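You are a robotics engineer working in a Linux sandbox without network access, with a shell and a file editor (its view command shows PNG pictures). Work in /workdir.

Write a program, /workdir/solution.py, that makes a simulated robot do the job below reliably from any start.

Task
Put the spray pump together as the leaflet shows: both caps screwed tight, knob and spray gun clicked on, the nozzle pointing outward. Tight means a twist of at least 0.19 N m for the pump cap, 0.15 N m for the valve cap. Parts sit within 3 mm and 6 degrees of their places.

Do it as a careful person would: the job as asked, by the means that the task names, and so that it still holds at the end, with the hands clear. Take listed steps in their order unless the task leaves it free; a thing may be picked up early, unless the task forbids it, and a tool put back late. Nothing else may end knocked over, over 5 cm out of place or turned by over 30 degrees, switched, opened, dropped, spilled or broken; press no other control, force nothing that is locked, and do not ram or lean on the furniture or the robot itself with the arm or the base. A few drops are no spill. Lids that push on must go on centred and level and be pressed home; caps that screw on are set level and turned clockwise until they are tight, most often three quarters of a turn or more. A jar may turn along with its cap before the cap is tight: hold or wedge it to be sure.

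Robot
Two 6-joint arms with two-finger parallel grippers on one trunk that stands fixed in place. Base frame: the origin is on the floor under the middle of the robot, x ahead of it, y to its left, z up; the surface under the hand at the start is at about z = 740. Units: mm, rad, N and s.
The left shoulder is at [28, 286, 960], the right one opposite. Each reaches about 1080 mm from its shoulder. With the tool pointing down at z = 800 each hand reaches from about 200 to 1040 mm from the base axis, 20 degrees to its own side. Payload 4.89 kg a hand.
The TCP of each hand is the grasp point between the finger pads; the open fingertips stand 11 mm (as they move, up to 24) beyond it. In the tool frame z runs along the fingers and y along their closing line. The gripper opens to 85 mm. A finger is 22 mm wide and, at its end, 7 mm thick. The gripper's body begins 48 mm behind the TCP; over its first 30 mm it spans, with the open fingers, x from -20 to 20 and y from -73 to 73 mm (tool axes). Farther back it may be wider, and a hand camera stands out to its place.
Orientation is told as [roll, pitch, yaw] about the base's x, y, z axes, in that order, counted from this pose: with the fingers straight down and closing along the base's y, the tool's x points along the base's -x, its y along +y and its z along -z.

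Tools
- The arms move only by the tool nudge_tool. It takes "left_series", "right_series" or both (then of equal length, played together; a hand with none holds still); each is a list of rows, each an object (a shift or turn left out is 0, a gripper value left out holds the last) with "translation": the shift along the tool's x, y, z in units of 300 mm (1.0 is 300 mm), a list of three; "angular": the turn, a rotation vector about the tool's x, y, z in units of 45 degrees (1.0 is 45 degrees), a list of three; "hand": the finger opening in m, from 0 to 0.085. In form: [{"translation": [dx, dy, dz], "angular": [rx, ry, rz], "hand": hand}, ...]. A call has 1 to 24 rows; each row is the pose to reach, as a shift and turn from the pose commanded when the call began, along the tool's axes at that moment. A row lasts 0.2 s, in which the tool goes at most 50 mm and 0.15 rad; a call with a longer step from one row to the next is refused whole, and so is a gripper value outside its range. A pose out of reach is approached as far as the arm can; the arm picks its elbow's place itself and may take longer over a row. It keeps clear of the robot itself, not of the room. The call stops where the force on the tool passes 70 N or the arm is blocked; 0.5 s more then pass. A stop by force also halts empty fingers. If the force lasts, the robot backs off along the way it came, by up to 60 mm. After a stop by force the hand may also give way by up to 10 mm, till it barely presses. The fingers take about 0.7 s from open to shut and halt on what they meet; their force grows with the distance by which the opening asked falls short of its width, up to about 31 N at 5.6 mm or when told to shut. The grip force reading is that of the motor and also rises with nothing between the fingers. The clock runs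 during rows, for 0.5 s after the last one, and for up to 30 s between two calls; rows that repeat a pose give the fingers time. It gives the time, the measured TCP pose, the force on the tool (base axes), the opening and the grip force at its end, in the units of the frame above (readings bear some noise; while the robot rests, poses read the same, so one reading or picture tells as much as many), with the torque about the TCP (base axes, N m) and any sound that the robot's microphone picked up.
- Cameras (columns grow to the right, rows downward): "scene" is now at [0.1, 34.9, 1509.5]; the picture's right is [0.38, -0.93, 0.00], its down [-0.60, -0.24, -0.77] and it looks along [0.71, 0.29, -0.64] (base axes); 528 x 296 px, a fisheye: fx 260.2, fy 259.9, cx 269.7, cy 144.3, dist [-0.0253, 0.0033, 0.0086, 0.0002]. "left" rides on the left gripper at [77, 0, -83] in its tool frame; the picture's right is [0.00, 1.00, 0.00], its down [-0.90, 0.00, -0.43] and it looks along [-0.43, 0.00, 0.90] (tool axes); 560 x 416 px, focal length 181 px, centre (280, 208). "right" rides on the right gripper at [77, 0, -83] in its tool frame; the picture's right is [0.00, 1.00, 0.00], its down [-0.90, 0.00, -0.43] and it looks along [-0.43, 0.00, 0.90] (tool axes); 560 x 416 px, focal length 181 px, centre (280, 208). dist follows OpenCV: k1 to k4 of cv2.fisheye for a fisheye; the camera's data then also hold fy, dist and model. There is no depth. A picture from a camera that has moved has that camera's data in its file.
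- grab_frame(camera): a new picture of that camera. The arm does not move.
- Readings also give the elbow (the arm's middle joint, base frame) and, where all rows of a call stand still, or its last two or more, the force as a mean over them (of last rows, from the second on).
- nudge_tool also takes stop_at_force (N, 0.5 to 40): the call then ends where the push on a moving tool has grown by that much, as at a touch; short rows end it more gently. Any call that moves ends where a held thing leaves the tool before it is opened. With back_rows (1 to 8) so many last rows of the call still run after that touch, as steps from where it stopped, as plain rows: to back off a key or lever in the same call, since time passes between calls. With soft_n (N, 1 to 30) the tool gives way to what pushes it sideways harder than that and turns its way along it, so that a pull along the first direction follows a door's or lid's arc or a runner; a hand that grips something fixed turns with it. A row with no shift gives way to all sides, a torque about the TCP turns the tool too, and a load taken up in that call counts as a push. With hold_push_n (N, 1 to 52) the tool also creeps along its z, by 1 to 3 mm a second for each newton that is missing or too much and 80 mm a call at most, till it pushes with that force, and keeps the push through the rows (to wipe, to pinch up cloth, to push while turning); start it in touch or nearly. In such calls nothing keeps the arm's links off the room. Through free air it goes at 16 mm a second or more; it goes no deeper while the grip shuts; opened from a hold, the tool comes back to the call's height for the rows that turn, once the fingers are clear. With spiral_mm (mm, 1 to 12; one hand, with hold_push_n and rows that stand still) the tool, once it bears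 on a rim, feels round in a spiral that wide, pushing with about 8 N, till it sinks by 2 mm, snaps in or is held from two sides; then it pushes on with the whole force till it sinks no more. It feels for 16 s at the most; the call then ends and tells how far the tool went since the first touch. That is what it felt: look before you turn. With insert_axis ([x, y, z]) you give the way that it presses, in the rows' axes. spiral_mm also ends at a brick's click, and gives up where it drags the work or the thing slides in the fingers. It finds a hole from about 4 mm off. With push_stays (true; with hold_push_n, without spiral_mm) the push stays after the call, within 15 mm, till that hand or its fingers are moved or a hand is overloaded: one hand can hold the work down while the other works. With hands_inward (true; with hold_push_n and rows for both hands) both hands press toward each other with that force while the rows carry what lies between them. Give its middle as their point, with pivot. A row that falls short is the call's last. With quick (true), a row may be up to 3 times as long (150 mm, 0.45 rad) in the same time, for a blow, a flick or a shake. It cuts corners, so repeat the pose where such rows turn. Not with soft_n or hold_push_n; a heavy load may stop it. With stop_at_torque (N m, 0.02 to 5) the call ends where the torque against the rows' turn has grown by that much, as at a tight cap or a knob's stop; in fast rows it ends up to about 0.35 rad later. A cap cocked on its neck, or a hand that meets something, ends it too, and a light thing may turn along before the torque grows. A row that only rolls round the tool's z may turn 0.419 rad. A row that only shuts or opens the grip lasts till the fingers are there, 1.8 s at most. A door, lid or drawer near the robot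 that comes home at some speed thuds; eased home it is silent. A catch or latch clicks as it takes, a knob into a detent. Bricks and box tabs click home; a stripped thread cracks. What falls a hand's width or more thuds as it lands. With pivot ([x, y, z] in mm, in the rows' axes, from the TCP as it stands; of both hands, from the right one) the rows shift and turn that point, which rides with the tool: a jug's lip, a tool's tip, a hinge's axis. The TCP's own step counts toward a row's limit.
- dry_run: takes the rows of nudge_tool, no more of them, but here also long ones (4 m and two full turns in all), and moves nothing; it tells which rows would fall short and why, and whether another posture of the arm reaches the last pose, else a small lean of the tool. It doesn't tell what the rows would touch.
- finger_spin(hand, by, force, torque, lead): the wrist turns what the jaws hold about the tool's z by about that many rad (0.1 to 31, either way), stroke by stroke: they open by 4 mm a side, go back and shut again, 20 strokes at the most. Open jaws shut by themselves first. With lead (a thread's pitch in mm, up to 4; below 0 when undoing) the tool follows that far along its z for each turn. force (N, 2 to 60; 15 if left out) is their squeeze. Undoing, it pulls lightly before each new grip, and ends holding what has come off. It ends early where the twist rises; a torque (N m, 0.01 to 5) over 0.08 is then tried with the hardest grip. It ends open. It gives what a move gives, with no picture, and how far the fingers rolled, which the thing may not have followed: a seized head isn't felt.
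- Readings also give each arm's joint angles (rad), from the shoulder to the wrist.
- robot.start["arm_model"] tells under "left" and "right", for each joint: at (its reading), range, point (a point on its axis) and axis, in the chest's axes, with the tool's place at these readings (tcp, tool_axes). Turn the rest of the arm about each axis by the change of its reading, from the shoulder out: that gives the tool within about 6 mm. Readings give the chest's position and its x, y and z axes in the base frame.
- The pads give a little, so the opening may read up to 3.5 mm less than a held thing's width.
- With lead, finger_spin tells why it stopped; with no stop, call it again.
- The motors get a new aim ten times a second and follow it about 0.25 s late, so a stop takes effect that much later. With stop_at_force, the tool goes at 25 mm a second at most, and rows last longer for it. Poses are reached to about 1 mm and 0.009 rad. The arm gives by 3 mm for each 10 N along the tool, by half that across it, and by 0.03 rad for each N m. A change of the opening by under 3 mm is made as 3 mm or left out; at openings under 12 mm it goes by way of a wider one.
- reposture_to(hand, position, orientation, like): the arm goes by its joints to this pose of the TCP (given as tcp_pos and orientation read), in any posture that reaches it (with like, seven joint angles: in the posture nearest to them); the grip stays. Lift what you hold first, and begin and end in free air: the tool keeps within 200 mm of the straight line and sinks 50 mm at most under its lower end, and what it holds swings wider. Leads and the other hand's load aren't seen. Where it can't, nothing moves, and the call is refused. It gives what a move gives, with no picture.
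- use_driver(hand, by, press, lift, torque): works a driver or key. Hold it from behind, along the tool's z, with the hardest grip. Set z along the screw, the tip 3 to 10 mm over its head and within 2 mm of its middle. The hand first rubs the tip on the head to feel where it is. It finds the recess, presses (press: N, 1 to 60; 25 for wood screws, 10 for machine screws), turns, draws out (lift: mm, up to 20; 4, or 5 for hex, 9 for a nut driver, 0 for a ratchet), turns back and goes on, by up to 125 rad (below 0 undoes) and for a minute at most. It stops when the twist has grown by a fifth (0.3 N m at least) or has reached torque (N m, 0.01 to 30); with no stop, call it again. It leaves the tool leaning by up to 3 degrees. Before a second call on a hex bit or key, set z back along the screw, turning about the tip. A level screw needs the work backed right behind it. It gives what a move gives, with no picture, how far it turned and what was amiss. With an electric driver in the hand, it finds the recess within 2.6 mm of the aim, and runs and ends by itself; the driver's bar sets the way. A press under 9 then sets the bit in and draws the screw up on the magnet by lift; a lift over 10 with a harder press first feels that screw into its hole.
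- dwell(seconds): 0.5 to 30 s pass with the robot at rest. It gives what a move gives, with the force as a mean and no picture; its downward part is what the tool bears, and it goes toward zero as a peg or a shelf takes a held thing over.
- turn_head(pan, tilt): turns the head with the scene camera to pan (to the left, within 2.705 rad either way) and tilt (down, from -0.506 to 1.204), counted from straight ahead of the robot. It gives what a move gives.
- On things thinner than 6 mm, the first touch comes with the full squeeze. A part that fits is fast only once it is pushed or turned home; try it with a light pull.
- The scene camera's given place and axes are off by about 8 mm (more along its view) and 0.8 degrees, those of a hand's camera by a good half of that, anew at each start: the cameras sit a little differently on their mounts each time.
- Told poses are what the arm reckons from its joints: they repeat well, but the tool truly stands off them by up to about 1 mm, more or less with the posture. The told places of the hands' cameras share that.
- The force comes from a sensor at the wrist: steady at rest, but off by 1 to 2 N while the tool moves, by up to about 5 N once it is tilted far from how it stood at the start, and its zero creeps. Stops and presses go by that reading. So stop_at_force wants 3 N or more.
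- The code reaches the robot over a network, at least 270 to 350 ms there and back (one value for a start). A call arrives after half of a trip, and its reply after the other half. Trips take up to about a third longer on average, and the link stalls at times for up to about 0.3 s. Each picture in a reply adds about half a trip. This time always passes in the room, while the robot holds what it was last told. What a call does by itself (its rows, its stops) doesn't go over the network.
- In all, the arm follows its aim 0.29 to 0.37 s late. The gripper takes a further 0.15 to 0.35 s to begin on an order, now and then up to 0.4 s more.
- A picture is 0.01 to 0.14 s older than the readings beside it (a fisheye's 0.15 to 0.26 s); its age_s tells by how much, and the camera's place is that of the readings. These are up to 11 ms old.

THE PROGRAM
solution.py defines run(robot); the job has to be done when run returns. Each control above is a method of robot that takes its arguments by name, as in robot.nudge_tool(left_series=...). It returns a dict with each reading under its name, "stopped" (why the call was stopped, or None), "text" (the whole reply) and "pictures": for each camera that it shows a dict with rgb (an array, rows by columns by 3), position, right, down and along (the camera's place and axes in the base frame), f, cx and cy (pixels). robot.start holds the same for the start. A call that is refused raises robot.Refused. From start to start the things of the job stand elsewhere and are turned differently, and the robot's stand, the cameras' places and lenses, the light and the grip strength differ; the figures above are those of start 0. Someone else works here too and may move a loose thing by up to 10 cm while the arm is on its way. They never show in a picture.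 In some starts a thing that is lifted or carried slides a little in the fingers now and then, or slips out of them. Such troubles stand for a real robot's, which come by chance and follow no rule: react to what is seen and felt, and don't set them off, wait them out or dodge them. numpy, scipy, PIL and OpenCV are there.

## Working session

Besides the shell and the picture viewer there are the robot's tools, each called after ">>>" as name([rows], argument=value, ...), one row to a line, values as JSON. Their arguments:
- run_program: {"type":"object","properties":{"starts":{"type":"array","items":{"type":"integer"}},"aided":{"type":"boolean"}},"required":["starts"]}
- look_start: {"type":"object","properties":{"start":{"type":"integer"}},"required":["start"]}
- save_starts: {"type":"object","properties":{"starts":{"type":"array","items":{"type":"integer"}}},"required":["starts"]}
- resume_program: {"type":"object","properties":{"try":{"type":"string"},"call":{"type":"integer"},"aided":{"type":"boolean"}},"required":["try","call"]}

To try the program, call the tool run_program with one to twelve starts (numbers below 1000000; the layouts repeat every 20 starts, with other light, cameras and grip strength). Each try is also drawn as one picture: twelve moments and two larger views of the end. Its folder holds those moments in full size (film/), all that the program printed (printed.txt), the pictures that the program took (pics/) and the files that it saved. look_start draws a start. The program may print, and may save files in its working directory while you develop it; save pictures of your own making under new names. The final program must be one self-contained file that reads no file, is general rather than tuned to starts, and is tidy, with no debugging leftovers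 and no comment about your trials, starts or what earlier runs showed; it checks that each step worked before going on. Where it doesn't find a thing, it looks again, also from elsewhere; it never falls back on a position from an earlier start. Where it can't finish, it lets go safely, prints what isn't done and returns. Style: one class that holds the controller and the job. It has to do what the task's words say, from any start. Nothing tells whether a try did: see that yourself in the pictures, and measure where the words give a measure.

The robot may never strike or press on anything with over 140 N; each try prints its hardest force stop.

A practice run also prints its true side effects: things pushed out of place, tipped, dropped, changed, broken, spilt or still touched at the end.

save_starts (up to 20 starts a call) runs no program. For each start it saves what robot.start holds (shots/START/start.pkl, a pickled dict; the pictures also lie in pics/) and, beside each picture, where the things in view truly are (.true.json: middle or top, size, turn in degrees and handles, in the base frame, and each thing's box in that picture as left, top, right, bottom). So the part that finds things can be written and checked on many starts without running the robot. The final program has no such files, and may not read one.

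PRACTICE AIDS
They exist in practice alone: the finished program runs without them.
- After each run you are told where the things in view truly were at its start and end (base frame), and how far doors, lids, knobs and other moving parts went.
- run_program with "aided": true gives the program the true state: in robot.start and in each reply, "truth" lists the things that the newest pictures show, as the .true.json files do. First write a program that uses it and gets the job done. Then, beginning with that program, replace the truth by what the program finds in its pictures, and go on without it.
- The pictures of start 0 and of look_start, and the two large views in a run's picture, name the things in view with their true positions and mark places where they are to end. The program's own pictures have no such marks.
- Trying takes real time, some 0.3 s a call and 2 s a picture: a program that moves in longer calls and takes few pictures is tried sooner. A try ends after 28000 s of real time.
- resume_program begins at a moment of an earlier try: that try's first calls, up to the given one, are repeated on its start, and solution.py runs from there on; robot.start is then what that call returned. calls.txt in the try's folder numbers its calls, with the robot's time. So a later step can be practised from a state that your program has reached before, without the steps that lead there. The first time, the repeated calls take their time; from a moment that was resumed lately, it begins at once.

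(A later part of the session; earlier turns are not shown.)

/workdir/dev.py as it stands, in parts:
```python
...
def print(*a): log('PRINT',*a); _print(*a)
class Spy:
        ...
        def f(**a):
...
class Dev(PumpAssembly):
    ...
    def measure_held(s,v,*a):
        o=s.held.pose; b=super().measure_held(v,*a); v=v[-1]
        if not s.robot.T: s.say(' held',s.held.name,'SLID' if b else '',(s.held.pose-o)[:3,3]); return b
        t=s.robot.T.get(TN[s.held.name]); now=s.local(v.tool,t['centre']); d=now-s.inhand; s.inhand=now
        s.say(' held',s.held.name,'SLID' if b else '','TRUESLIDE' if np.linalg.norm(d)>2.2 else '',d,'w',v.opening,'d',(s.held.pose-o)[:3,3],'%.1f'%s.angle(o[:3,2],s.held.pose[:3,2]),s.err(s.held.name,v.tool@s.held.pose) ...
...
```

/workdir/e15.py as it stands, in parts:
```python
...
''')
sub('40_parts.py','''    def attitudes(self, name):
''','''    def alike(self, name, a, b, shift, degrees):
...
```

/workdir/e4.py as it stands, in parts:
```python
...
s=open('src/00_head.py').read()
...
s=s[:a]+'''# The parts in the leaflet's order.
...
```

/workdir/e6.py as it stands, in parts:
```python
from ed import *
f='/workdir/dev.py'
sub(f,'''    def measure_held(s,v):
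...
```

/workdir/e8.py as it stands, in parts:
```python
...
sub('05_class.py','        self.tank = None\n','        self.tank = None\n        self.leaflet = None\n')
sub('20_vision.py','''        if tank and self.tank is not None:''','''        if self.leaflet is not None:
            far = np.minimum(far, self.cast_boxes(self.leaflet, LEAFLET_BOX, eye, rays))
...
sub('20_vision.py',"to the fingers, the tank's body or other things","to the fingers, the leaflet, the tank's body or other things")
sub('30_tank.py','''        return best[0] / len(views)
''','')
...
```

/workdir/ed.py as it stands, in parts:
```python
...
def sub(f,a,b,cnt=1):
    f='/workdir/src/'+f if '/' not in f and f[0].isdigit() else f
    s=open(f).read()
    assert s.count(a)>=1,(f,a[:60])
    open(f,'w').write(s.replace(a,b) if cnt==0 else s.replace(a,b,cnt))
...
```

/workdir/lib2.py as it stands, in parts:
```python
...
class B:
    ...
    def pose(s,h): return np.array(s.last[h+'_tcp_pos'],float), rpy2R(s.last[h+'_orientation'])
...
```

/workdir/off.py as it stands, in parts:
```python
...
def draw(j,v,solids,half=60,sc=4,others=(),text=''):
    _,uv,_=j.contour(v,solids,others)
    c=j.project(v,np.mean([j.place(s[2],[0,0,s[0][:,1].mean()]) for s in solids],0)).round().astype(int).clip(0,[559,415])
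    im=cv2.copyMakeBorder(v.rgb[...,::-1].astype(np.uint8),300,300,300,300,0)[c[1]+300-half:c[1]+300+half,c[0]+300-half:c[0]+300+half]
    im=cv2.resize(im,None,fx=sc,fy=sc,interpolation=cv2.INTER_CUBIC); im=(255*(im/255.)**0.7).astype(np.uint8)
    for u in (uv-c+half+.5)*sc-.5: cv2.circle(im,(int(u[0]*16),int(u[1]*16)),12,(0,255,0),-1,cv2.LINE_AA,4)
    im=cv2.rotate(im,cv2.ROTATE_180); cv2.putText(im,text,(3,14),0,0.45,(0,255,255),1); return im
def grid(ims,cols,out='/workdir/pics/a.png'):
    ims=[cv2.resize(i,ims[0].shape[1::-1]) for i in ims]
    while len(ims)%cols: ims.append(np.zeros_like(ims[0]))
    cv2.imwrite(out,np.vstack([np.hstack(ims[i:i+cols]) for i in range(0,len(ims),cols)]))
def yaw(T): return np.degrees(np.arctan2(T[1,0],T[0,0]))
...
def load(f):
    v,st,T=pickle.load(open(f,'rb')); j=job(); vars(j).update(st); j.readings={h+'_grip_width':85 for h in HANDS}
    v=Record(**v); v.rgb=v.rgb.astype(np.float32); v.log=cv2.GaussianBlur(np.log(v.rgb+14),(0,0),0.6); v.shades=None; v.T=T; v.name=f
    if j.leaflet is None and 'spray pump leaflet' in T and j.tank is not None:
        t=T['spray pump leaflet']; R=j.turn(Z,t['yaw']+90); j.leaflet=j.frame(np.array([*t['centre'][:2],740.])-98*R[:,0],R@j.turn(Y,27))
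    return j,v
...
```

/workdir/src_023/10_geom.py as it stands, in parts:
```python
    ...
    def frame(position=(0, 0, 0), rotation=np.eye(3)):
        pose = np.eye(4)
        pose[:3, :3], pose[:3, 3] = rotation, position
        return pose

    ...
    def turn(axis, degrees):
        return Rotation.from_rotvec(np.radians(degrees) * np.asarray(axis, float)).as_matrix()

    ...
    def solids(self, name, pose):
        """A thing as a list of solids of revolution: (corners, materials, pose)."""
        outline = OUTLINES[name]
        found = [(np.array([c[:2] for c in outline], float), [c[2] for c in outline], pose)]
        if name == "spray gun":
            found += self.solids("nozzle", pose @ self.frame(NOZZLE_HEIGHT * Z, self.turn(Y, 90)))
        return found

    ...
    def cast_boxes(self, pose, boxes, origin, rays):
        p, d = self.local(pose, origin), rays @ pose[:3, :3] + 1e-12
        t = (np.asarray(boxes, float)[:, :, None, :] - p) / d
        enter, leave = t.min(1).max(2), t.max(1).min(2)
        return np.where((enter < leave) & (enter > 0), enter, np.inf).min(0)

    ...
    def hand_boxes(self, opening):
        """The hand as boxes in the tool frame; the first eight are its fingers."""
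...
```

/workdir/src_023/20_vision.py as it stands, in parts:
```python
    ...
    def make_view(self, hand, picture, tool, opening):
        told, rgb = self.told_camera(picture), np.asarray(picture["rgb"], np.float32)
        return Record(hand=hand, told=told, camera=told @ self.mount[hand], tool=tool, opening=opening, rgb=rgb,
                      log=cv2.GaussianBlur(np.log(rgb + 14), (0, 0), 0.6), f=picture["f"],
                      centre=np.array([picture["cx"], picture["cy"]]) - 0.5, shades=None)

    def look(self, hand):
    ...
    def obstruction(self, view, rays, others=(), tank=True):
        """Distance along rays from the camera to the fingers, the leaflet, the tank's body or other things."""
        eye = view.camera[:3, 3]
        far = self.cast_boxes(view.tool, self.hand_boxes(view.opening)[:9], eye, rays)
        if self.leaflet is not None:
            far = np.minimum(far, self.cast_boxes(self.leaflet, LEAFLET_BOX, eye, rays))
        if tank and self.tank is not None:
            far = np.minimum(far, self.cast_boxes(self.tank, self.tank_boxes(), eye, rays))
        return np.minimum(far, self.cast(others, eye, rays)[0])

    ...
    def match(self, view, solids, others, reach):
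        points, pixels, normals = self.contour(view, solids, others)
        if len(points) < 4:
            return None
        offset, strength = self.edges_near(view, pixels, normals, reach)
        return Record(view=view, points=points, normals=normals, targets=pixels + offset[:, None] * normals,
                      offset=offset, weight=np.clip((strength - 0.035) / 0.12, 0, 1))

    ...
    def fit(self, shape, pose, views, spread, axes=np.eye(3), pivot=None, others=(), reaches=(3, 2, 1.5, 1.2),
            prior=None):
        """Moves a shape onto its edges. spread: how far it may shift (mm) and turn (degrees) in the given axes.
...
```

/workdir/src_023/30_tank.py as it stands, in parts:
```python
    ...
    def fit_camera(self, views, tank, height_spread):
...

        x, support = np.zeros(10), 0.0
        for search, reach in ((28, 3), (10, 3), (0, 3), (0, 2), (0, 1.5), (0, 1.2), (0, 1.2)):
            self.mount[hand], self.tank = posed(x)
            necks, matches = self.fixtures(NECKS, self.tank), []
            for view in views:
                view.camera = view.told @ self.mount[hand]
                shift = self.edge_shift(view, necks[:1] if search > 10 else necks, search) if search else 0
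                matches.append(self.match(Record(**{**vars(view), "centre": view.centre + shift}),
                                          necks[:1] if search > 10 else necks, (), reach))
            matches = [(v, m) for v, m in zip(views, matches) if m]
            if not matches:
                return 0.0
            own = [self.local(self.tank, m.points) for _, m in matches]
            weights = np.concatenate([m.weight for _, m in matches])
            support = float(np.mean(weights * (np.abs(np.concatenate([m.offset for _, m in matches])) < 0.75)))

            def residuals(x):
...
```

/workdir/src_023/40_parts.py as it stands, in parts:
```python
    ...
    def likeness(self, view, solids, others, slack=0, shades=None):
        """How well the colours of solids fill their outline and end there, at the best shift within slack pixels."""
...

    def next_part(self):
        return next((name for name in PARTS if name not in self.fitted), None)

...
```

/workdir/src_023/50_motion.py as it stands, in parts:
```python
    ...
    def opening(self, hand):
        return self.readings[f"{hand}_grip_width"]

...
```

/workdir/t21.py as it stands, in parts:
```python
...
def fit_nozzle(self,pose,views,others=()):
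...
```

```bash
cd /workdir && cat src/70_job.py; cat t21.py; cat dev.py; cat opt.py
```

```text
    # ---------------------------------------------------------------- fitting the parts

    def mouth_xy(self, name):
        """Where the neck, or the last part that stands up from it, takes the named part."""
        below = {"piston": "barrel", "pump cap": "piston", "knob": "piston"}.get(name)
        if below is None:
            return self.seat(name)[:2, 3]
        return self.place(self.tank @ self.fitted[below], PARTS[below].length * Z)[:2]

    def plan_seating(self):
        """The turn about its own axis in which the held part goes home with the most room for the hand."""
        name, hand, own = self.held.name, self.held.hand, np.linalg.inv(self.held.pose)
        points, boxes = self.obstacles(hand), self.approach_boxes(self.opening(hand), self.opening(hand) + 15)
        points = points[np.linalg.norm((points - self.seat(name)[:3, 3])[:, :2], axis=1) > 26]
        best = Record(merit=-np.inf)
        for spin in [0] if name == "spray gun" else range(0, 360, 10):
            pose = self.seat(name) @ self.frame(rotation=self.turn(Z, spin))
            room = self.clearance(hand, pose @ own, boxes, points)
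            merit = min(room, 10) - 0.01 * abs(self.arm(hand, pose @ own).twist)
            if room > 0.5 and merit > best.merit:
                best = Record(merit=merit, rotation=pose[:3, :3])
        if np.isinf(best.merit):
            raise RuntimeError("the hand has no room at the neck with this grip")
        return best.rotation

    def peril(self, a, b):
        """How much harm it may do if a part falls on the straight way between two places."""
        x, y, z = self.local(self.tank, np.linspace(a, b, 12)).T
        over_tank = (np.abs(x) < TANK_HALF[0] + 15) & (np.abs(y) < TANK_HALF[1] + 15)
        harm = (1 + (z / 70) ** 2) * (1 + 1.5 * over_tank + 1.0 * (x < -60)) + 40 * (np.hypot(x, y) < 35)
        return np.linalg.norm(b - a) * harm.mean()

    def carry(self, goal):
        """Takes the held part to a pose over its neck: low over the board, and up only beside the tank."""
        hand, own = self.held.hand, self.held.pose
        boxes, points, part = self.bulk(hand), self.obstacles(hand), self.tool[hand] @ own
        here, there = self.local(self.tank, part[:3, 3]), self.local(self.tank, goal[:3, 3])
        front, flank, back = ((x, 150 * np.sign(here[1])) for x in (-105, 0, 100))
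        before, behind = (-105, there[1]), (100, there[1])
        ways = [[before], [front, before], [flank], [front, flank], [behind], [back, behind], [front, back, behind]]
        routes = [[goal]]
        for way, turned in product(ways, (goal, part) if part[2, 2] > 0.99 else (goal,)):
            routes.append([self.frame(self.place(self.tank, (*xy, 0)), turned[:3, :3]) for xy in way]
                          + [self.frame(self.place(self.tank, (*way[-1], there[2])), goal[:3, :3]), goal])

        def risk(route):
            tools = [self.tool[hand]]
            for stop in route:
                tools += self.crossing(hand, tools[-1], stop @ np.linalg.inv(own), boxes, points)
            feet = [(tool @ own)[:3, 3] for tool in tools]
            return (sum(map(self.peril, feet[:-1], feet[1:])) + 30 * len(route)
                    + 1e5 * sum(not self.arm(hand, tool).reaches for tool in tools[1:]))

        for stop in min(routes, key=risk):
            self.travel(hand, stop @ np.linalg.inv(own), down=stop is goal)

    def insert(self):
        """Lowers the held part into or onto its neck until it rests there."""
        name, hand = self.held.name, self.held.hand
        part, floor = PARTS[name], self.tank[2, 3]
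        rotation = self.plan_seating()
        slack = min((part.mouth - part.touch) / 2, 7)

        def tool_at(height):
            return self.frame((*self.mouth_xy(name), floor + height), rotation) @ np.linalg.inv(self.held.pose)

        def foot(tool):
            return (tool @ self.held.pose)[2, 3] - floor

        self.carry(self.frame((*self.mouth_xy(name), floor + part.mouth + 22), rotation))
        for attempt in range(3):
            for _ in range(3):
                view, axis = self.look(hand), self.held.pose[:3, 2]
                slid = self.measure_held([view], attempt > 0)
                if self.hollowness(name, view.tool @ self.held.pose, [view]) < -0.5:
                    self.held.pose = self.held.pose @ self.frame(part.length * Z, self.turn(X, 180))
                    self.held.upward = -Z
                    raise RuntimeError("it is held upside down")
                self.follow_tank([view], self.solids(name, view.tool @ self.held.pose))
                if not slid:
                    break
                if self.angle(axis, self.held.pose[:3, 2]) > 4:
                    rotation = self.plan_seating()
                    self.travel(hand, tool_at(part.mouth + 22))
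                else:
                    self.go(hand, tool_at(part.mouth + 22), stride=12)
            self.aim(hand, tool_at(part.mouth + 8), self.held.pose[:3, 3])
            for _ in range(3):
                self.feel(hand, self.shifted(self.tool[hand], (part.touch - 5 - foot(self.tool[hand])) * Z), 5, 4)
                before = foot(self.tool[hand])
                if before < part.touch + 2.5:
                    return
                if foot(self.press(hand, 9, spiral_mm=3 + attempt)) > before - 1.5:
                    break
            if foot(self.tool[hand]) < part.touch + slack:
                return
            self.go(hand, self.shifted(self.tool[hand], (part.mouth + 22 - foot(self.tool[hand])) * Z), stride=12)
        raise RuntimeError("it does not go in")

    def click_on(self):
        """Turns the held part the right way round on its neck, pushes until it clicks and lets go."""
        name, hand = self.held.name, self.held.hand
        self.engaged.add(name)
        pose = self.tool[hand] @ self.held.pose
        error = self.nozzle_error(name, pose)
        if abs(error) > 2:
            self.move(hand, self.swung(self.tool[hand], self.turn(Z, -error), pose[:3, 3]), stop_at_torque=0.3)
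        for force in (22, 32, 42):
            if not self.clicked:
                self.press(hand, force)
            if not self.clicked and (self.tool[hand] @ self.held.pose - self.seat(name))[2, 3] < -15:
                self.engaged.discard(name)
                raise RuntimeError("it met no neck")
        self.release()
        if not self.clicked:
            raise RuntimeError("it did not click")

    def release(self):
        """Lets go of the held part and lifts the hand clear of it."""
        name, hand = self.held.name, self.held.hand
        self.loose[name], self.held = self.tool[hand] @ self.held.pose, None
        self.set_opening(hand, self.opening(hand) + 15)
        top = self.skin(self.solids(name, self.loose[name]), 200)[:, 2].max()
        self.go(hand, self.raised(self.tool[hand], self.bulk(hand), top + 15 - self.tank[2, 3]), stride=12)

    def sound_out(self, name, height):
        """Feels whether a part sits on its neck with its foot at that height; pushes a loose fit home."""
        hand, part = self.active_hand(), PARTS[name]
        pose = self.frame((*self.mouth_xy(name), self.tank[2, 3] + height), self.seat(name)[:3, :3])
        top, yaw = self.place(pose, part.length * Z), self.arm(hand, self.tool[hand]).yaw
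        self.loose[name] = pose
        if np.linalg.norm(self.tool[hand][:2, 3] - top[:2]) > 30:
            self.travel(hand, self.upright_tool(top + 65 * Z, yaw))
        rise = self.feel_rise(hand, top, part.probe, yaw)
        if 1.2 < rise < 9 and not hasattr(part, "tight"):
            self.press(hand, 12)
            rise = self.feel_rise(hand, top, part.probe, yaw)
        self.go(hand, self.shifted(self.tool[hand], 30 * Z), stride=12)
        self.loose[name] = self.shifted(pose, max(rise, 0) * Z)
        return rise

    def check_height(self, name, height):
        rise = self.sound_out(name, height)
        if not -3 < rise < HEIGHT_SLACK + (height > PARTS[name].seat):
            self.felt[name] = rise
            self.doubtful.add(name)
            raise RuntimeError("it stands too high" if rise > 0 else "it is not in its place")

    def inspect(self, name):
        """Looks from two sides at a part that is home; returns its pose."""
        hand, part = self.active_hand(), PARTS[name]
        pose = self.loose[name] = self.frame((*self.mouth_xy(name), self.seat(name)[2, 3]), self.seat(name)[:3, :3])
        above = self.place(pose, (part.length + 50) * Z)
        above[2] = max(above[2], self.skin(self.fixed_solids(self.tank), 200)[:, 2].max() + 35)
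        arm, views = self.arm(hand, self.tool[hand]), []
        for yaw in (arm.yaw, arm.yaw - 100 * (1 if arm.twist > 0 else -1)):
            self.travel(hand, self.upright_tool(above, yaw), 85)
            views.append(self.look(hand))
        self.follow_tank(views, self.solids(name, pose))
        others, felt, best = self.surroundings(name), hasattr(part, "probe"), Record(support=-1)
        for rise, spin in [(0, 0)] if felt else product((0, 4, 8, 13), (0, -12, 12)):
            start = self.frame((*self.mouth_xy(name), pose[2, 3] + rise), self.turn(Z, spin) @ pose[:3, :3])
            found, support = self.fit(lambda p: self.solids(name, p), start, views,
                                      (0.8, 0.8, 0.3 if felt else 2, 0.7, 0.7, 8),
                                      pivot=self.place(start, part.length * Z), others=others)
            if support > best.support + 0.01:
                best = Record(support=support, pose=found)
        colour, flipped = (self.agreement(name, p, views, others)[0] for p in (best.pose, self.flipped(name, pose)))
        if flipped > colour + 0.25:
            self.loose[name] = self.flipped(name, pose)
            raise RuntimeError("it is upside down")
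        if felt:
            return best.pose if best.support > 0.45 and self.is_home(name, best.pose) else pose
        self.loose[name] = best.pose
        if (best.support < 0.45 or colour < 0.2 or not self.is_home(name, best.pose)
                or abs(self.nozzle_error(name, best.pose)) > NOZZLE_SLACK):
            self.doubtful.add(name)
            raise RuntimeError("it does not sit in its place")
        return best.pose

    def grip_cap(self, name):
        """Grips a cap that sits on its neck, with the tool's axis on the neck's."""
        hand, part = self.active_hand(), PARTS[name]
        width, tips, _ = part.top
        foot = np.r_[self.seat(name)[:2, 3], self.loose[name][2, 3]]
        grip = self.upright_tool(foot + (tips + self.fingertip(width)) * Z, self.arm(hand, self.tool[hand]).yaw)
        self.travel(hand, self.shifted(grip, (part.length - tips + 12) * Z), width + 14)
        self.aim(hand, self.shifted(grip, (part.length - tips + 6) * Z), np.zeros(3))
        self.feel(hand, grip, 4)
        self.set_opening(hand, 0)
        if abs(self.opening(hand) - width) > 3:
            raise RuntimeError("the fingers missed it")
        return hand

    def screw(self, name):
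        """Turns a cap that rests on its neck until it is tight; takes it off again if it jams on the way."""
        hand, part = self.grip_cap(name), PARTS[name]
        width, tips, _ = part.top
        self.press(hand, 6)
        self.engaged.add(name)
        for _ in range(4):
            reply = self.call("finger_spin", hand=hand, by=8.0, force=20, torque=TIGHT_MARGIN * part.tight,
                              lead=part.pitch)
            if "torque" in (reply["stopped"] or ""):
                break
        twist = self.tighten(hand, TIGHT_MARGIN * part.tight)
        self.set_opening(hand, width + 12)
        self.go(hand, self.shifted(self.tool[hand], (part.length - tips + 12) * Z), stride=12)
        rise = self.sound_out(name, part.seat)
        if rise > HEIGHT_SLACK:
            self.unscrew(name)
            raise RuntimeError("it has not gone all the way down")
        if rise < -3:
            self.engaged.discard(name)
            self.doubtful.add(name)
            raise RuntimeError("it has come off")
        if twist < 1.3 * part.tight:
            raise RuntimeError("it is not tight")

    def tighten(self, hand, torque):
        """Twists a cap on in small steps with the hardest grip; returns the most torque that it bore at rest."""
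        zero, most = self.call("dwell", seconds=0.5)[f"{hand}_ft_torque"][2], 0.0
        self.set_opening(hand, 0)
        step = 1.6 if self.opening(hand) < 40 else 0.45
        for _ in range(30):
            reply = self.nudge(hand, [{"angular": [0, 0, share * step / 45]} for share in (0.35, 0.7, 1, 1, 1)])
            most = max(most, reply[f"{hand}_ft_torque"][2] - zero)
            if most >= torque:
                break
        return most

    def unscrew(self, name):
        hand, part = self.grip_cap(name), PARTS[name]
        for _ in range(3):
            self.call("finger_spin", hand=hand, by=-7.0, force=30, lead=-part.pitch)
            if self.opening(hand) < part.top[0] + 2:
                grip = self.grip(name, "top", 0, 0)
                self.engaged.discard(name)
                self.loose.pop(name)
                self.take(name, hand, grip, self.tool[hand] @ np.linalg.inv(grip.tool))
                return

    def set_down(self):
        """Puts the held part down on the most open spot of the board, upright or the way it lay."""
        held, hand = self.held, self.held.hand
        self.park(OTHER[hand])
        upward = self.tool[hand][:3, :3] @ held.pose[:3, :3] @ held.upward
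        tool = self.swung(self.tool[hand], self.align(upward, Z), np.zeros(3))
        skin = self.skin(self.solids(held.name, tool @ held.pose), 200)
        low = min(skin[:, 2].min(), self.lowest(tool, self.hand_boxes(self.opening(hand) + 15)))
        tool = self.shifted(tool, -np.r_[skin.mean(0)[:2], low])
        boxes, points = self.bulk(hand, self.opening(hand) + 15), self.obstacles(hand)
        nearest = cKDTree(points[points[:, 2] < self.tank[2, 3] + CLEAR_HEIGHT, :2])

        def openness(spot):
            room = min(self.clearance(hand, self.shifted(tool, spot + up * Z), boxes, points) for up in (0, 50, 100))
            off_middle = abs(self.local(self.tank, spot)[0] + 20)
            return min(nearest.query(spot[:2])[0], 100) + 8 * min(room, 15) - 0.1 * off_middle

        spots = [(x, y * SIDE[hand], 0) for x in range(-110, 71, 30) for y in range(120, 321, 40)]
        goal = self.shifted(tool, max(self.place(self.tank, spots), key=openness))
        self.travel(hand, self.shifted(goal, 20 * Z))
        self.feel(hand, self.shifted(goal, -12 * Z), 4, 3)
        self.release()

    def install(self, name):
        """Fits one part, from wherever it is, and checks the result."""
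        part = PARTS[name]
        if name not in self.engaged or hasattr(part, "clicks"):
            self.pick(name)
        if self.held:
            pose = self.tool[self.held.hand] @ self.held.pose
            if name not in self.engaged or np.linalg.norm((pose - self.seat(name))[:3, 3]) > 10:
                self.clicked = False
                self.engaged.discard(name)
                if self.held.end == "foot":
                    self.hand_over()
                self.insert()
            if hasattr(part, "clicks"):
                self.click_on()
            else:
                self.release()
        if hasattr(part, "tight"):
            if name not in self.engaged:
                self.check_height(name, part.touch)
            self.screw(name)
        elif hasattr(part, "probe"):
            self.check_height(name, part.seat)
        self.fitted[name] = np.linalg.inv(self.tank) @ self.inspect(name)
        del self.loose[name]
        self.clicked = False

    def recover(self):
        """Frees the hands after a setback; a held part is put down."""
        for hand in HANDS:
            if self.opening(hand) < 80 and not (self.held and self.held.hand == hand):
                self.set_opening(hand, self.opening(hand) + 12)
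        for _ in range(3):
            if self.held:
                self.attempt("putting it down", self.set_down)
        if self.held:
            self.doubtful.add(self.held.name)
            self.release()

    def attempt(self, title, step, *arguments):
        """Runs a step and tells whether it went through."""
        try:
            step(*arguments)
        except self.setbacks as setback:
            print(f"{title}: {setback}")
            return False
        return True

    def prepare(self):
        """Finds the tank and the parts."""
        self.tank = self.leaflet = None
        self.go("right", self.upright_tool((560, -430, TABLE_HEIGHT + 350)))
        views = [self.calibrate("left")]
        self.park("left")
        views.append(self.calibrate("right"))
        self.survey(list(PARTS), views)

    def build(self):
        for name in [name for name in PARTS if name not in self.fitted]:
            for _ in range(ATTEMPTS):
                if self.attempt(name, self.install, name):
                    break
                self.attempt("freeing the hands", self.recover)
            else:
                return

    def assemble(self):
        if any(self.attempt("looking round", self.prepare) for _ in range(3)):
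            self.build()
            for hand in HANDS:
                self.attempt("clearing away", self.park, hand)
        left = [name for name in PARTS if name not in self.fitted]
        print("Not done: " + ", ".join(left) if left else "The spray pump is put together.")


def run(robot):
    PumpAssembly(robot).assemble()
from off import *
def fit_nozzle(self,pose,views,others=()):
    best=Record(merit=-np.inf)
    body=self.solids("spray gun",pose)[:1]
    for spin in range(-32,33,4):
        start=pose@self.frame(rotation=self.turn(Z,spin))
        found,support=self.fit(lambda p:self.solids("spray gun",p)[1:],start,views,(0,0,0,0,0,3),pose[:3,:3],others=body+list(others),reaches=(3,2,1.2))
        merit=support+np.mean([self.likeness(v,self.solids("spray gun",found)[1:],body+list(others)).score for v in views])-0.003*abs(spin)
        if merit>best.merit: best=Record(merit=merit,pose=found,support=support)
    return best
ims=[]
for f in sorted(glob.glob('runs/016_*/*_insert.pkl')+glob.glob('runs/02[24]_*/*_insert.pkl')):
    j,v=load(f)
    if j.held.name!='spray gun': continue
    h=j.held.hand; j.readings[h+'_grip_width']=v.opening; o=j.held.pose.copy(); out=[]
    for d in (0,-14,10):
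        j.held.pose=o@j.frame(rotation=j.turn(Z,d)); j.measure_held([v]); p=v.tool@j.held.pose; t=time.time(); b=fit_nozzle(j,p,[v]); t=time.time()-t
        out.append('%5.1f>%5.1f (%.2f %.2f)'%(yaw(p)-v.T['spray gun']['yaw'],yaw(b.pose)-v.T['spray gun']['yaw'],b.support,b.merit))
        if d==0 and len(ims)<12 and '024' in f: ims.append(draw(j,v,j.solids('spray gun',b.pose),110,1.5,text=f[14:22]))
    print(f[5:23],*out,'%.1fs'%t)
grid(ims,4)
import pickle, traceback, time, os
np.set_printoptions(precision=1, suppress=True, linewidth=170)
TN={'relief valve':'relief valve','valve cap':'valve cap','gasket':'neck gasket','barrel':'pump barrel','piston':'pump piston','pump cap':'pump cap','knob':'pump knob','suction tube':'suction tube','spray gun':'spray gun'}
LOG=open('log.txt','w',buffering=1); _print=print
def log(*a): _print(*a,file=LOG)
def print(*a): log('PRINT',*a); _print(*a)
class Spy:
    def __init__(s,r): s.r=r; s.start=r.start; s.Refused=r.Refused; s.T={}; s.n=0; s.clock=r.start.get('clock',0); s.up(r.start)
    def up(s,r):
        for t in r.get('truth') or []: s.T[t['name']]=t
        s.clock=r.get('clock',s.clock)
    def __getattr__(s,k):
        def f(**a):
            s.n+=1
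            try: r=getattr(s.r,k)(**a)
            except s.Refused as e: log('  REFUSED',s.n,k,e); raise
            s.up(r); st=r.get('stopped')
            if st and 'changed by as much' not in st: log('  !!',s.n,s.clock,st[:160])
            for l in r['text'].split('\n'):
                if l.startswith('heard') or 'short' in l or 'spiral' in l or 'rolled' in l or 'first touch' in l: log('  !!',s.n,s.clock,l[:200])
            return r
        return f
class Dev(PumpAssembly):
    def err(s,n,pose):
        t=s.robot.T.get(TN[n])
        if t is None or pose is None: return ''
        c=s.place(pose,[18.5,0,30.5]) if n=='spray gun' else s.middle(n,pose)
        return f"err {c-t['centre']} tilt {s.angle(pose[:3,2],Z):.1f}/{t['tilt']}"+(f" yaw {np.degrees(np.arctan2(pose[1,0],pose[0,0])):.1f}/{t['yaw']}" if n=='spray gun' else '')
    def say(s,*a): log(f'[{s.robot.n} {s.robot.clock:.0f}s]',*a)
    def state(s): return {k:v for k,v in vars(s).items() if k not in('robot','readings','setbacks','sightings','prepare')}
    def look(s,hand):
        v=super().look(hand); who=traceback.extract_stack()[-2].name
        pickle.dump(({**vars(v),'rgb':v.rgb.astype(np.uint8),'log':None},s.state(),dict(s.robot.T)),open(f'{s.robot.n:04d}_{who}.pkl','wb')); return v
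    def calibrate(s,h):
        v=super().calibrate(h); t=s.robot.T.get('pump tank')
        s.say('cal',h,s.tank[:3,3]-(np.r_[t['centre'][:2],752] if t else 0),'yaw %.2f'%np.degrees(np.arctan2(s.tank[1,0],s.tank[0,0])),s.mount[h][:3,3]); return v
    def search(s,n,views,th,last=None):
        t=time.process_time(); b=super().search(n,views,th,last)
        s.say(' search',n,len(views),'merit %.2f'%b.merit,'%.2f %.2f'%(b.colour,b.support) if b.pose is not None else 'NONE',s.local(s.tank,b.pose[:3,3]) if b.pose is not None else '',s.err(n,b.pose),'%.1fs'%(time.process_time()-t)); return b
    def plan_grasp(s,n,sh):
        p=super().plan_grasp(n,sh)
        if p is None: s.say(' NOROOM',n); return p
        a=s.arm(p.hand,s.loose[n]@p.own); s.say(' plan',n,p.hand,p.grip.end,p.grip.lean,'yaw %.0f'%a.yaw,a.lean,'room %.1f'%p.room,'open',p.opening); return p
    def plan_shove(s,n,h):
        p=super().plan_shove(n,h); s.say(' SHOVE',n,s.local(s.tank,p.tool[:3,3]),p.way,'%.1f'%p.merit); return p
    def stands_still(s,n,p,v):
        r=super().stands_still(n,p,v)
        if not r: s.say(' REPLAN',n,len(v))
        return r
    def take(s,n,h,g,pose):
        super().take(n,h,g,pose); s.inhand=s.local(s.tool[h],s.robot.T[TN[n]]['centre']) if s.robot.T else None; s.say(' take',n,h,'w',s.opening(h),s.held.pose[:3,3],s.err(n,s.tool[h]@s.held.pose))
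    def measure_held(s,v,*a):
        o=s.held.pose; b=super().measure_held(v,*a); v=v[-1]
        if not s.robot.T: s.say(' held',s.held.name,'SLID' if b else '',(s.held.pose-o)[:3,3]); return b
        t=s.robot.T.get(TN[s.held.name]); now=s.local(v.tool,t['centre']); d=now-s.inhand; s.inhand=now
        s.say(' held',s.held.name,'SLID' if b else '','TRUESLIDE' if np.linalg.norm(d)>2.2 else '',d,'w',v.opening,'d',(s.held.pose-o)[:3,3],'%.1f'%s.angle(o[:3,2],s.held.pose[:3,2]),s.err(s.held.name,v.tool@s.held.pose)); return b
    def plan_handover(s):
        t=time.process_time(); p=super().plan_handover(); h=s.held.hand; a=s.arm(OTHER[h],p.pose@p.grip.tool); b=s.arm(h,p.pose@np.linalg.inv(s.held.pose))
        s.say(' handover',s.local(s.tank,p.pose[:3,3]),'cost %.1f'%p.cost,p.grip.lean,p.grip.tool[:3,3],'giver',b.lean,'%.0f'%b.twist,'taker',a.lean,'%.0f'%a.twist,'%.1fs'%(time.process_time()-t)); return p
    def feel(s,h,g,*a):
        r=super().feel(h,g,*a)
        if s.held and s.held.hand==h:
            t=s.robot.T.get(TN[s.held.name],{}); s.say(' feel',r,'foot',s.local(s.tank,(s.tool[h]@s.held.pose)[:3,3]),'F',s.readings[h+'_wrist_force'],t.get('foot_top_z'))
        elif r: s.say(' touch',(s.tool[h]-g)[:3,3],'F',s.readings[h+'_wrist_force'])
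        return r
    def press(s,h,f,**k):
        r=super().press(h,f,**k); s.say(' press',f,k,s.local(s.tank,(r@s.held.pose)[:3,3]) if s.held else '','F',s.readings[h+'_wrist_force']); return r
    def follow_tank(s,v,o=()):
        a=s.tank; super().follow_tank(v,o); s.q=(0,0); t=s.robot.T.get('pump tank'); s.say(' tank d',(s.tank-a)[:2,3],'err',s.tank[:2,3]-t['centre'][:2] if t else '','yaw %.1f'%np.degrees(np.arctan2(s.tank[1,0],s.tank[0,0])))
    def feel_rise(s,*a):
        r=super().feel_rise(*a); s.say(' rise %.1f'%r,s.next_part()); return r
    def tighten(s,*a):
        n=s.robot.n; r=super().tighten(*a); s.say(' TIGHT %.2f'%r,s.next_part(),s.robot.n-n-2); return r
    def nudge(s,h,rows,**k):
        if s.held and s.held.hand==h and getattr(s,'fuse',None) is not None and not k and 'translation' in rows[0]:
            if s.fuse<len(rows):
                rows=rows[:s.fuse+3]; rows[s.fuse]['hand']=min(s.opening(h)+25,85)/1000; s.fuse=None
                super().nudge(h,rows); s.say(' DROP',s.held.name,s.local(s.tank,(s.tool[h]@s.held.pose)[:3,3])); return super().nudge(h,[{'hand':0}])
            s.fuse-=len(rows)
        return super().nudge(h,rows,**k)
    def carry(s,goal):
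        n=s.held.name; s.dropped=getattr(s,'dropped',set())
        if n not in s.dropped and RNG.random()<DROP.get(n,0):
            d=np.linalg.norm((goal-s.tool[s.held.hand]@s.held.pose)[:3,3]); s.fuse=int(RNG.uniform(0,d/24+2))
        s.dropped.add(n)
        try: super().carry(goal)
        finally: s.fuse=None
    def toss(s,lo,hi):
        h,n=s.held.hand,s.held.name; s.park(OTHER[h]); boxes=s.bulk(h,s.opening(h)+25); pts=s.obstacles(h); best=None
        for _ in range(400):
            tilt=RNG.uniform(lo,hi); ax=(s.tool[h]@s.held.pose)[:3,2]; y=s.tool[h][:3,1]
            k=min(np.arange(-110,111,5),key=lambda a:abs(s.angle(s.turn(y,a)@ax,Z)-tilt)+0.05*abs(a)+RNG.random())
            t=s.frame((0,0,0),s.turn(Z,RNG.uniform(0,360))@s.turn(y,k)@s.tool[h][:3,:3])
            if s.angle(t[:3,2],-Z)>80: continue
            t=s.shifted(t,s.place(s.tank,(RNG.uniform(-60,90),SIDE[h]*RNG.uniform(130,320),0))-(t@s.held.pose)[:3,3])
            t=s.shifted(t,max(s.tank[2,3]+8-s.lowest(t,boxes),s.tank[2,3]+80-s.arm(h,t).housings[:,2].min())*Z)
            if abs(s.arm(h,t).twist)<110 and min(s.clearance(h,s.shifted(t,u*Z),boxes,pts) for u in (0,40,80,120))>15:
                c=(t@s.held.pose)[2,3]
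                if best is None or c<best[0]: best=(c,t)
                if RNG.random()<0.2: break
        if best is None: return
        s.travel(h,best[1]); p=s.tool[h]@s.held.pose; s.say(' TOSS',n,s.local(s.tank,p[:3,3]),'tilt %.0f'%s.angle(p[:3,2],Z))
        s.set_opening(h,s.opening(h)+25); s.loose[n]=p; s.doubtful.add(n); s.held=None; s.go(h,s.shifted(s.tool[h],120*Z)); raise RuntimeError('tossed')
    def insert(s):
        n=s.held.name; s.tossed=getattr(s,'tossed',set())
        if n not in s.tossed:
            s.tossed.add(n)
            if RNG.random()<TOSS.get(n,0): s.toss(60,90)
        super().insert()
    def hand_over(s):
        n=s.held.name; s.flips=getattr(s,'flips',set())
        if n not in s.flips:
            s.flips.add(n)
            if RNG.random()<FLIP.get(n,0): s.toss(155,180)
        super().hand_over()
    def set_down(s):
        s.say(' SETDOWN',s.held.name,s.held.end); super().set_down()
    def inspect(s,n):
        try: return super().inspect(n)
        finally: s.say(' inspect',n,s.local(s.tank,s.loose[n][:3,3]),s.err(n,s.loose[n]),s.robot.T.get(TN[n],{}).get('foot_top_z'),'%.2f %.2f'%(getattr(s,'q',(0,0))))
    def fit(s,*a,**k):
        r=super().fit(*a,**k); s.q=(max(r[1],getattr(s,'q',(0,0))[0]),0); return r
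    def agreement(s,*a,**k):
        r=super().agreement(*a,**k); s.q=(getattr(s,'q',(0,0))[0],r[0]); return r
    def has_left(s,n,v):
        r=super().has_left(n,v)
        if r: s.say(' GONE',n,s.err(n,s.loose[n]))
        return r
    def install(s,n):
        s.say('INSTALL',n); pickle.dump(s.state(),open(f'state_{s.robot.n:04d}.pkl','wb'))
        try: super().install(n)
        except Exception:
            log('   '+' < '.join(f'{f.name}:{f.lineno}' for f in traceback.extract_tb(__import__('sys').exc_info()[2])[::-1])); raise
DROP={}; TOSS={}; FLIP={}; SEED=0; STATE=None
def run(robot):
    global RNG
    RNG=np.random.default_rng(SEED+int(next(iter(robot.start["pictures"].values()))["rgb"].sum())%100000)
    try:
        if STATE:
            j=Dev.__new__(Dev); vars(j).update(pickle.loads(STATE)); j.prepare=lambda:None
            j.robot=Spy(robot); j.readings={}; j.sightings={}; j.setbacks=(RuntimeError,robot.Refused); j.call('dwell',seconds=0.5); j.inhand=np.zeros(3)
        else: j=Dev(Spy(robot))
        j.assemble()
    except Exception: log(traceback.format_exc()); _print(traceback.format_exc()[-600:])
    j.say('END')
DROP={n:0.4 for n in PARTS}; SEED=7
```

```bash
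cd /workdir && cat off.py ed.py build.py mkres.py lg.sh; cat t20.py; ls runs | tail -30
```

```text
import build,pickle,glob,time,numpy as np,cv2,os
np.set_printoptions(precision=2,suppress=True,linewidth=170)
exec(compile(build.source(),'src','exec'),globals())
def job():
    j=PumpAssembly.__new__(PumpAssembly); j.mount={h:np.eye(4) for h in HANDS}; j.tank=None; j.leaflet=None; j.sightings={}; j.disturbed=set(); j.loose={}; j.fitted={}; j.doubtful=set(); j.held=None; j.misses=[]; j.felt={}; j.engaged=set(); j.white={h:None for h in HANDS}; return j
def oldviews(j,pat):
    out=[]
    for f in sorted(glob.glob(pat)):
        p,pose,r,T=pickle.load(open(f,'rb')); h=os.path.basename(f).split('_')[1]
        v=j.make_view(h,p,j.frame(*pose),r[h+'_grip_width']); v.T=T; v.name=f; out.append(v)
    return out
def draw(j,v,solids,half=60,sc=4,others=(),text=''):
    _,uv,_=j.contour(v,solids,others)
    c=j.project(v,np.mean([j.place(s[2],[0,0,s[0][:,1].mean()]) for s in solids],0)).round().astype(int).clip(0,[559,415])
    im=cv2.copyMakeBorder(v.rgb[...,::-1].astype(np.uint8),300,300,300,300,0)[c[1]+300-half:c[1]+300+half,c[0]+300-half:c[0]+300+half]
    im=cv2.resize(im,None,fx=sc,fy=sc,interpolation=cv2.INTER_CUBIC); im=(255*(im/255.)**0.7).astype(np.uint8)
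    for u in (uv-c+half+.5)*sc-.5: cv2.circle(im,(int(u[0]*16),int(u[1]*16)),12,(0,255,0),-1,cv2.LINE_AA,4)
    im=cv2.rotate(im,cv2.ROTATE_180); cv2.putText(im,text,(3,14),0,0.45,(0,255,255),1); return im
def grid(ims,cols,out='/workdir/pics/a.png'):
    ims=[cv2.resize(i,ims[0].shape[1::-1]) for i in ims]
    while len(ims)%cols: ims.append(np.zeros_like(ims[0]))
    cv2.imwrite(out,np.vstack([np.hstack(ims[i:i+cols]) for i in range(0,len(ims),cols)]))
def yaw(T): return np.degrees(np.arctan2(T[1,0],T[0,0]))
def six(T): return np.r_[T[:3,3],Rotation.from_matrix(T[:3,:3]).as_rotvec(degrees=True)]
TN={'relief valve':'relief valve','valve cap':'valve cap','gasket':'neck gasket','barrel':'pump barrel','piston':'pump piston','pump cap':'pump cap','knob':'pump knob','suction tube':'suction tube','spray gun':'spray gun'}
def truepose(j,n,T):
    t=T[TN[n]]; c=np.array(t['centre'],float)
    if n=='spray gun':
        a=np.radians(t['yaw']); x=np.array([np.cos(a),np.sin(a),0]); z=np.array([np.sin(a),-np.cos(a),0]); R=np.array([x,np.cross(z,x),z]).T@j.turn(Z,-12)
        p=c-18.5*x-30.5*z; p[2]=752+15.5; return j.frame(p,R)
    if t['tilt']>3: return None
    return j.frame([c[0],c[1],t['foot_top_z'][0]])
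def caljob(s):
    j=job(); j.mount,j.tank=pickle.load(open('/workdir/cal9.pkl','rb'))[s]; return j
def load(f):
    v,st,T=pickle.load(open(f,'rb')); j=job(); vars(j).update(st); j.readings={h+'_grip_width':85 for h in HANDS}
    v=Record(**v); v.rgb=v.rgb.astype(np.float32); v.log=cv2.GaussianBlur(np.log(v.rgb+14),(0,0),0.6); v.shades=None; v.T=T; v.name=f
    if j.leaflet is None and 'spray pump leaflet' in T and j.tank is not None:
        t=T['spray pump leaflet']; R=j.turn(Z,t['yaw']+90); j.leaflet=j.frame(np.array([*t['centre'][:2],740.])-98*R[:,0],R@j.turn(Y,27))
    return j,v
def loadall(run,pat):
    r=[load(f) for f in sorted(glob.glob(f'/workdir/runs/{run}/{pat}.pkl'))]
    j=r[-1][0]
    for _,v in r: v.camera=v.told@j.mount[v.hand]
    return j,[v for _,v in r]
def crop(j,v,p,half=40,sc=5,img=None):
    c=j.project(v,np.array(p,float)).round().astype(int).clip(0,[559,415])
    im=v.rgb[...,::-1].astype(np.uint8) if img is None else np.dstack([np.uint8(img*255)]*3) if img.ndim==2 else np.uint8(img*255)
    im=cv2.copyMakeBorder(im,300,300,300,300,0)[c[1]+300-half:c[1]+300+half,c[0]+300-half:c[0]+300+half]
    im=cv2.resize(im,None,fx=sc,fy=sc,interpolation=cv2.INTER_CUBIC)
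    if img is None: im=(255*(im/255.)**0.7).astype(np.uint8)
    return cv2.rotate(im,cv2.ROTATE_180)
import re
def sub(f,a,b,cnt=1):
    f='/workdir/src/'+f if '/' not in f and f[0].isdigit() else f
    s=open(f).read()
    assert s.count(a)>=1,(f,a[:60])
    open(f,'w').write(s.replace(a,b) if cnt==0 else s.replace(a,b,cnt))
def method(name,new):
    import glob
    for f in sorted(glob.glob('/workdir/src/[0-9]*.py')):
        s=open(f).read()
        m=re.search(r'(    @staticmethod\n)?    def '+name+r'\(.*?(?=\n    (?:def |@static|# ---)|\n\ndef |\Z)',s,re.S)
        if m:
            open(f,'w').write(s[:m.start()]+(new.strip('\n')+'\n' if new.strip() else '')+s[m.end()+(0 if new.strip() else 1):]); return
    assert 0,name
import glob,sys
def source():
    fs=sorted(glob.glob('/workdir/src/[0-9]*.py'))
    return ''.join(open(f).read() for f in fs)
if __name__=='__main__':
    s=source()
    if len(sys.argv)>1: s+='\n\n'+''.join(open(f).read() for f in sys.argv[1:])
    open('/workdir/solution.py','w').write(s)
import pickle,sys
from types import SimpleNamespace
v,st,T=pickle.load(open(sys.argv[1],'rb'))
open('opt.py','w').write(f'''STATE={pickle.dumps(st)!r}
_pick=Dev.pick
def pick(s,n):
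    if not s.held: _pick(s,n)
Dev.pick=pick
''')
#!/bin/bash
# lg.sh run from to : compact log between call numbers
python3 - "$@" <<'PY'
import sys,re
run,a,b=sys.argv[1],int(sys.argv[2]),int(sys.argv[3]); skip=sys.argv[4] if len(sys.argv)>4 else 'tank d|INSTALL|rolled'
n=0
for l in open(f'/workdir/runs/{run}/log.txt'):
    m=re.match(r'\[(\d+) |  !! (\d+) ',l)
    if m: n=int(m[1] or m[2])
    if a<=n<=b and not re.search(skip,l) and not re.match(r'   \w+:\d+ <',l):
        l=re.sub(r'\[(\d+) \d+s\] +',r'\1 ',l); l=re.sub(r' +',' ',l).replace('[ ','[').replace(' ]',']').replace('relief ','').replace('suction ','').replace('spray ','')
        print(l.rstrip()[:150])
PY
from off import *
import collections
R=collections.defaultdict(list)
for d in sorted(glob.glob('runs/016_*')+glob.glob('runs/019_*')+glob.glob('runs/02[34]_*')):
    fs=sorted(glob.glob(d+'/*_hand_over.pkl')+glob.glob(d+'/*_offer.pkl')); L=[load(f) for f in fs]
    for (j0,g),(j,t) in zip(L[:-1],L[1:]):
        if g.hand==t.hand or g.hand!=j.held.hand: continue
        h=j.held.hand; j.readings[h+'_grip_width']=g.opening; n=j.held.name
        j.measure_held([t,g],True); pose=j.tool[h]@j.held.pose
        p2,s=j.fit(lambda p:j.solids(n,p),pose,[t],(1.5,1.5,1,1.5,1.5,3),pose[:3,:3],j.middle(n,pose),reaches=(5,3,2,1.5,1.2))
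        c=j.likeness(t,j.solids(n,p2),()).score
        T=t.T.get(TN[n]); e=np.linalg.norm((j.place(p2,[18.5,0,30.5]) if n=='spray gun' else j.middle(n,p2))-T['centre']) if T else -1
        R[n].append((round(s,2),round(c,2),round(float(e))))
for n in R: print(n,sorted(R[n]))
019_start109
019_start110
019_start111
020_start103
021_start103
022_start103
023_start112
023_start113
023_start114
023_start115
023_start116
023_start117
023_start118
023_start119
023_start123
023_start127
023_start138
023_start139
024_start200
024_start201
024_start202
024_start203
024_start205
024_start207
024_start209
024_start212
024_start214
024_start216
024_start218
024_start219
```

```bash
cd /workdir && cat > e18.py <<'EOF'
from ed import *
sub('20_vision.py','''        return Record(hand=hand, told=told, camera=told @ self.mount[hand], tool=tool, opening=opening, rgb=rgb,
                      log=cv2.GaussianBlur(np.log(rgb + 14), (0, 0), 0.6), f=picture["f"],
                      centre=np.array([picture["cx"], picture["cy"]]) - 0.5, shades=None)
''','''        return Record(hand=hand, told=told, camera=told @ self.mount[hand], tool=tool, rgb=rgb, f=picture["f"],
                      log=cv2.GaussianBlur(np.log(rgb + 14), (0, 0), 0.6), fingers=self.hand_boxes(opening)[:9],
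                      centre=np.array([picture["cx"], picture["cy"]]) - 0.5, shades=None)

    @staticmethod
    def altered(view, **changes):
        return Record(**{**vars(view), **changes})
''')
sub('20_vision.py','self.cast_boxes(view.tool, self.hand_boxes(view.opening)[:9], eye, rays)','self.cast_boxes(view.tool, view.fingers, eye, rays)')
sub('30_tank.py','''                matches.append(self.match(Record(**{**vars(view), "centre": view.centre + shift}),
''','''                matches.append(self.match(self.altered(view, centre=view.centre + shift),
''')
sub('40_parts.py','''    def next_part(self):''','''    def fit_nozzle(self, name, pose, views):
        """Turns the spray gun about its axis until its nozzle lies where the views show it; others stay as they are."""
        body, *nozzle = self.solids(name, pose)
        views = [self.altered(view, fingers=view.fingers[::4]) for view in views]
        best = Record(merit=0.75, pose=pose)
        for spin in range(-32, 33, 4) if nozzle else ():
            found, support = self.fit(lambda p: self.solids(name, p)[1:], pose @ self.frame(rotation=self.turn(Z, spin)),
                                      views, (0, 0, 0, 0, 0, 3), pose[:3, :3], others=[body], reaches=(3, 2, 1.2))
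            colour = np.mean([self.likeness(view, self.solids(name, found)[1:], [body]).score for view in views])
            merit = support + colour - 0.003 * abs(spin)
            if merit > best.merit:
                best = Record(merit=merit, pose=found)
        return best.pose

    def next_part(self):''')
sub('/workdir/off.py',"v.shades=None; v.T=T","v.shades=None; v.fingers=getattr(v,'fingers',None) if hasattr(v,'fingers') else j.hand_boxes(v.opening)[:9]; v.opening=getattr(v,'opening',2*v.fingers[0,0,1]); v.T=T")
sub('/workdir/dev.py',"'w',v.opening,","'w',s.opening(v.hand),")
EOF
python3 e18.py && cat > t22.py <<'EOF'
from off import *
from multiprocessing import Pool
def dbg(self,name,pose,views):
    body,*nozzle=self.solids(name,pose)
    views=[self.altered(view,fingers=view.fingers[::4]) for view in views]; best=Record(merit=-9)
    for spin in range(-32,33,4):
        found,support=self.fit(lambda p:self.solids(name,p)[1:],pose@self.frame(rotation=self.turn(Z,spin)),views,(0,0,0,0,0,3),pose[:3,:3],others=[body],reaches=(3,2,1.2))
        colour=np.mean([self.likeness(view,self.solids(name,found)[1:],[body]).score for view in views])
        merit=support+colour-0.003*abs(spin)
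        if merit>best.merit: best=Record(merit=merit,pose=found,support=support,colour=colour)
    return best
def one(f):
    j,v=load(f)
    if j.held.name!='spray gun': return
    h=j.held.hand; j.readings[h+'_grip_width']=v.opening; o=j.held.pose.copy(); out=[]
    for d in (0,-14,10):
        j.held.pose=o@j.frame(rotation=j.turn(Z,d)); j.measure_held([v]); p=v.tool@j.held.pose; b=dbg(j,'spray gun',p,[v])
        out.append('%5.1f>%5.1f (%.2f %.2f)'%(yaw(p)-v.T['spray gun']['yaw'],yaw(b.pose)-v.T['spray gun']['yaw'],b.support,b.colour))
        if d==0: im=draw(j,j.altered(v,fingers=v.fingers[::4]),j.solids('spray gun',b.pose),110,1.5,text=f[14:22])
    return f[5:23]+' '+' '.join(out)+' dir %.0f'%yaw(o),im,f
if __name__=='__main__':
    R=[r for r in Pool(4).map(one,sorted(glob.glob('runs/016_*/*_insert.pkl')+glob.glob('runs/02[24]_*/*_insert.pkl'))) if r]
    for r in R: print(r[0])
    grid([r[1] for r in R if '024' in r[2]][:12],4)
EOF
nproc; time python3 t22.py
```

```text
2
016_start22/0511_i  -0.3> -0.7 (0.71 0.98) -12.3> -0.4 (0.72 0.98)   8.3> -0.3 (0.71 0.98) dir 8
016_start24/0885_i   0.7>  0.7 (0.64 0.93) -10.5>  1.0 (0.67 0.93)  12.4>  0.8 (0.66 0.94) dir -41
016_start25/0473_i   0.0> -0.0 (0.73 0.96) -14.4>  0.0 (0.69 0.96)   7.7>  0.1 (0.69 0.96) dir 11
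016_start29/0455_i   0.6>  0.6 (0.62 0.97) -12.6>  0.5 (0.58 0.97)   8.7>  0.5 (0.64 0.97) dir 12
022_start103/0025_   0.2>  0.2 (0.63 0.97) -13.3>  0.0 (0.64 0.97)   8.1>  0.1 (0.63 0.97) dir 11
024_start200/0488_  -0.0>  0.0 (0.76 0.94) -14.0>  0.0 (0.78 0.94)  10.0> -0.0 (0.78 0.94) dir 168
024_start201/0388_  -0.5> -0.5 (0.67 0.94) -13.9> -0.5 (0.64 0.94)   7.8> -0.5 (0.63 0.94) dir 13
024_start202/0433_  -0.6> -0.7 (0.62 0.96) -13.9> -0.7 (0.61 0.96)   7.8> -0.6 (0.62 0.96) dir 11
024_start203/0428_   1.5>  0.2 (0.90 0.91) -14.2>  0.3 (0.88 0.91)  10.6>  0.3 (0.88 0.91) dir -176
024_start205/0475_  -0.6>  0.2 (0.92 0.95) -12.8>  0.1 (0.92 0.95)  11.1>  0.1 (0.92 0.95) dir 170
024_start207/0410_  -8.2>  0.4 (0.39 0.97) -20.5>  1.0 (0.41 0.96)   0.5>  0.3 (0.50 0.97) dir -2
024_start209/0452_   2.1>  0.1 (0.77 0.95) -12.7>  0.2 (0.78 0.95)  10.9>  0.1 (0.79 0.95) dir -176
024_start212/0414_  -0.2> -0.2 (0.59 0.72) -14.8> -0.3 (0.57 0.72)   6.9> -0.2 (0.59 0.72) dir 17
024_start214/0511_  -1.5> -0.7 (0.78 0.93) -13.1> -0.8 (0.78 0.93)   9.9> -0.7 (0.72 0.93) dir 155
024_start216/0417_  -0.5> -0.6 (0.71 0.97) -14.6> -0.8 (0.63 0.97)   8.0> -0.4 (0.63 0.98) dir 9
024_start218/0445_   0.2> -0.4 (0.75 0.95) -14.2>  0.2 (0.64 0.95)   8.3> -0.3 (0.73 0.95) dir 14
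024_start219/0566_  -0.6> -0.5 (0.72 0.97) -14.8> -0.7 (0.74 0.97)   7.6> -0.5 (0.73 0.97) dir 10
real	0m10.552s
user	0m18.827s
sys	0m0.308s
```

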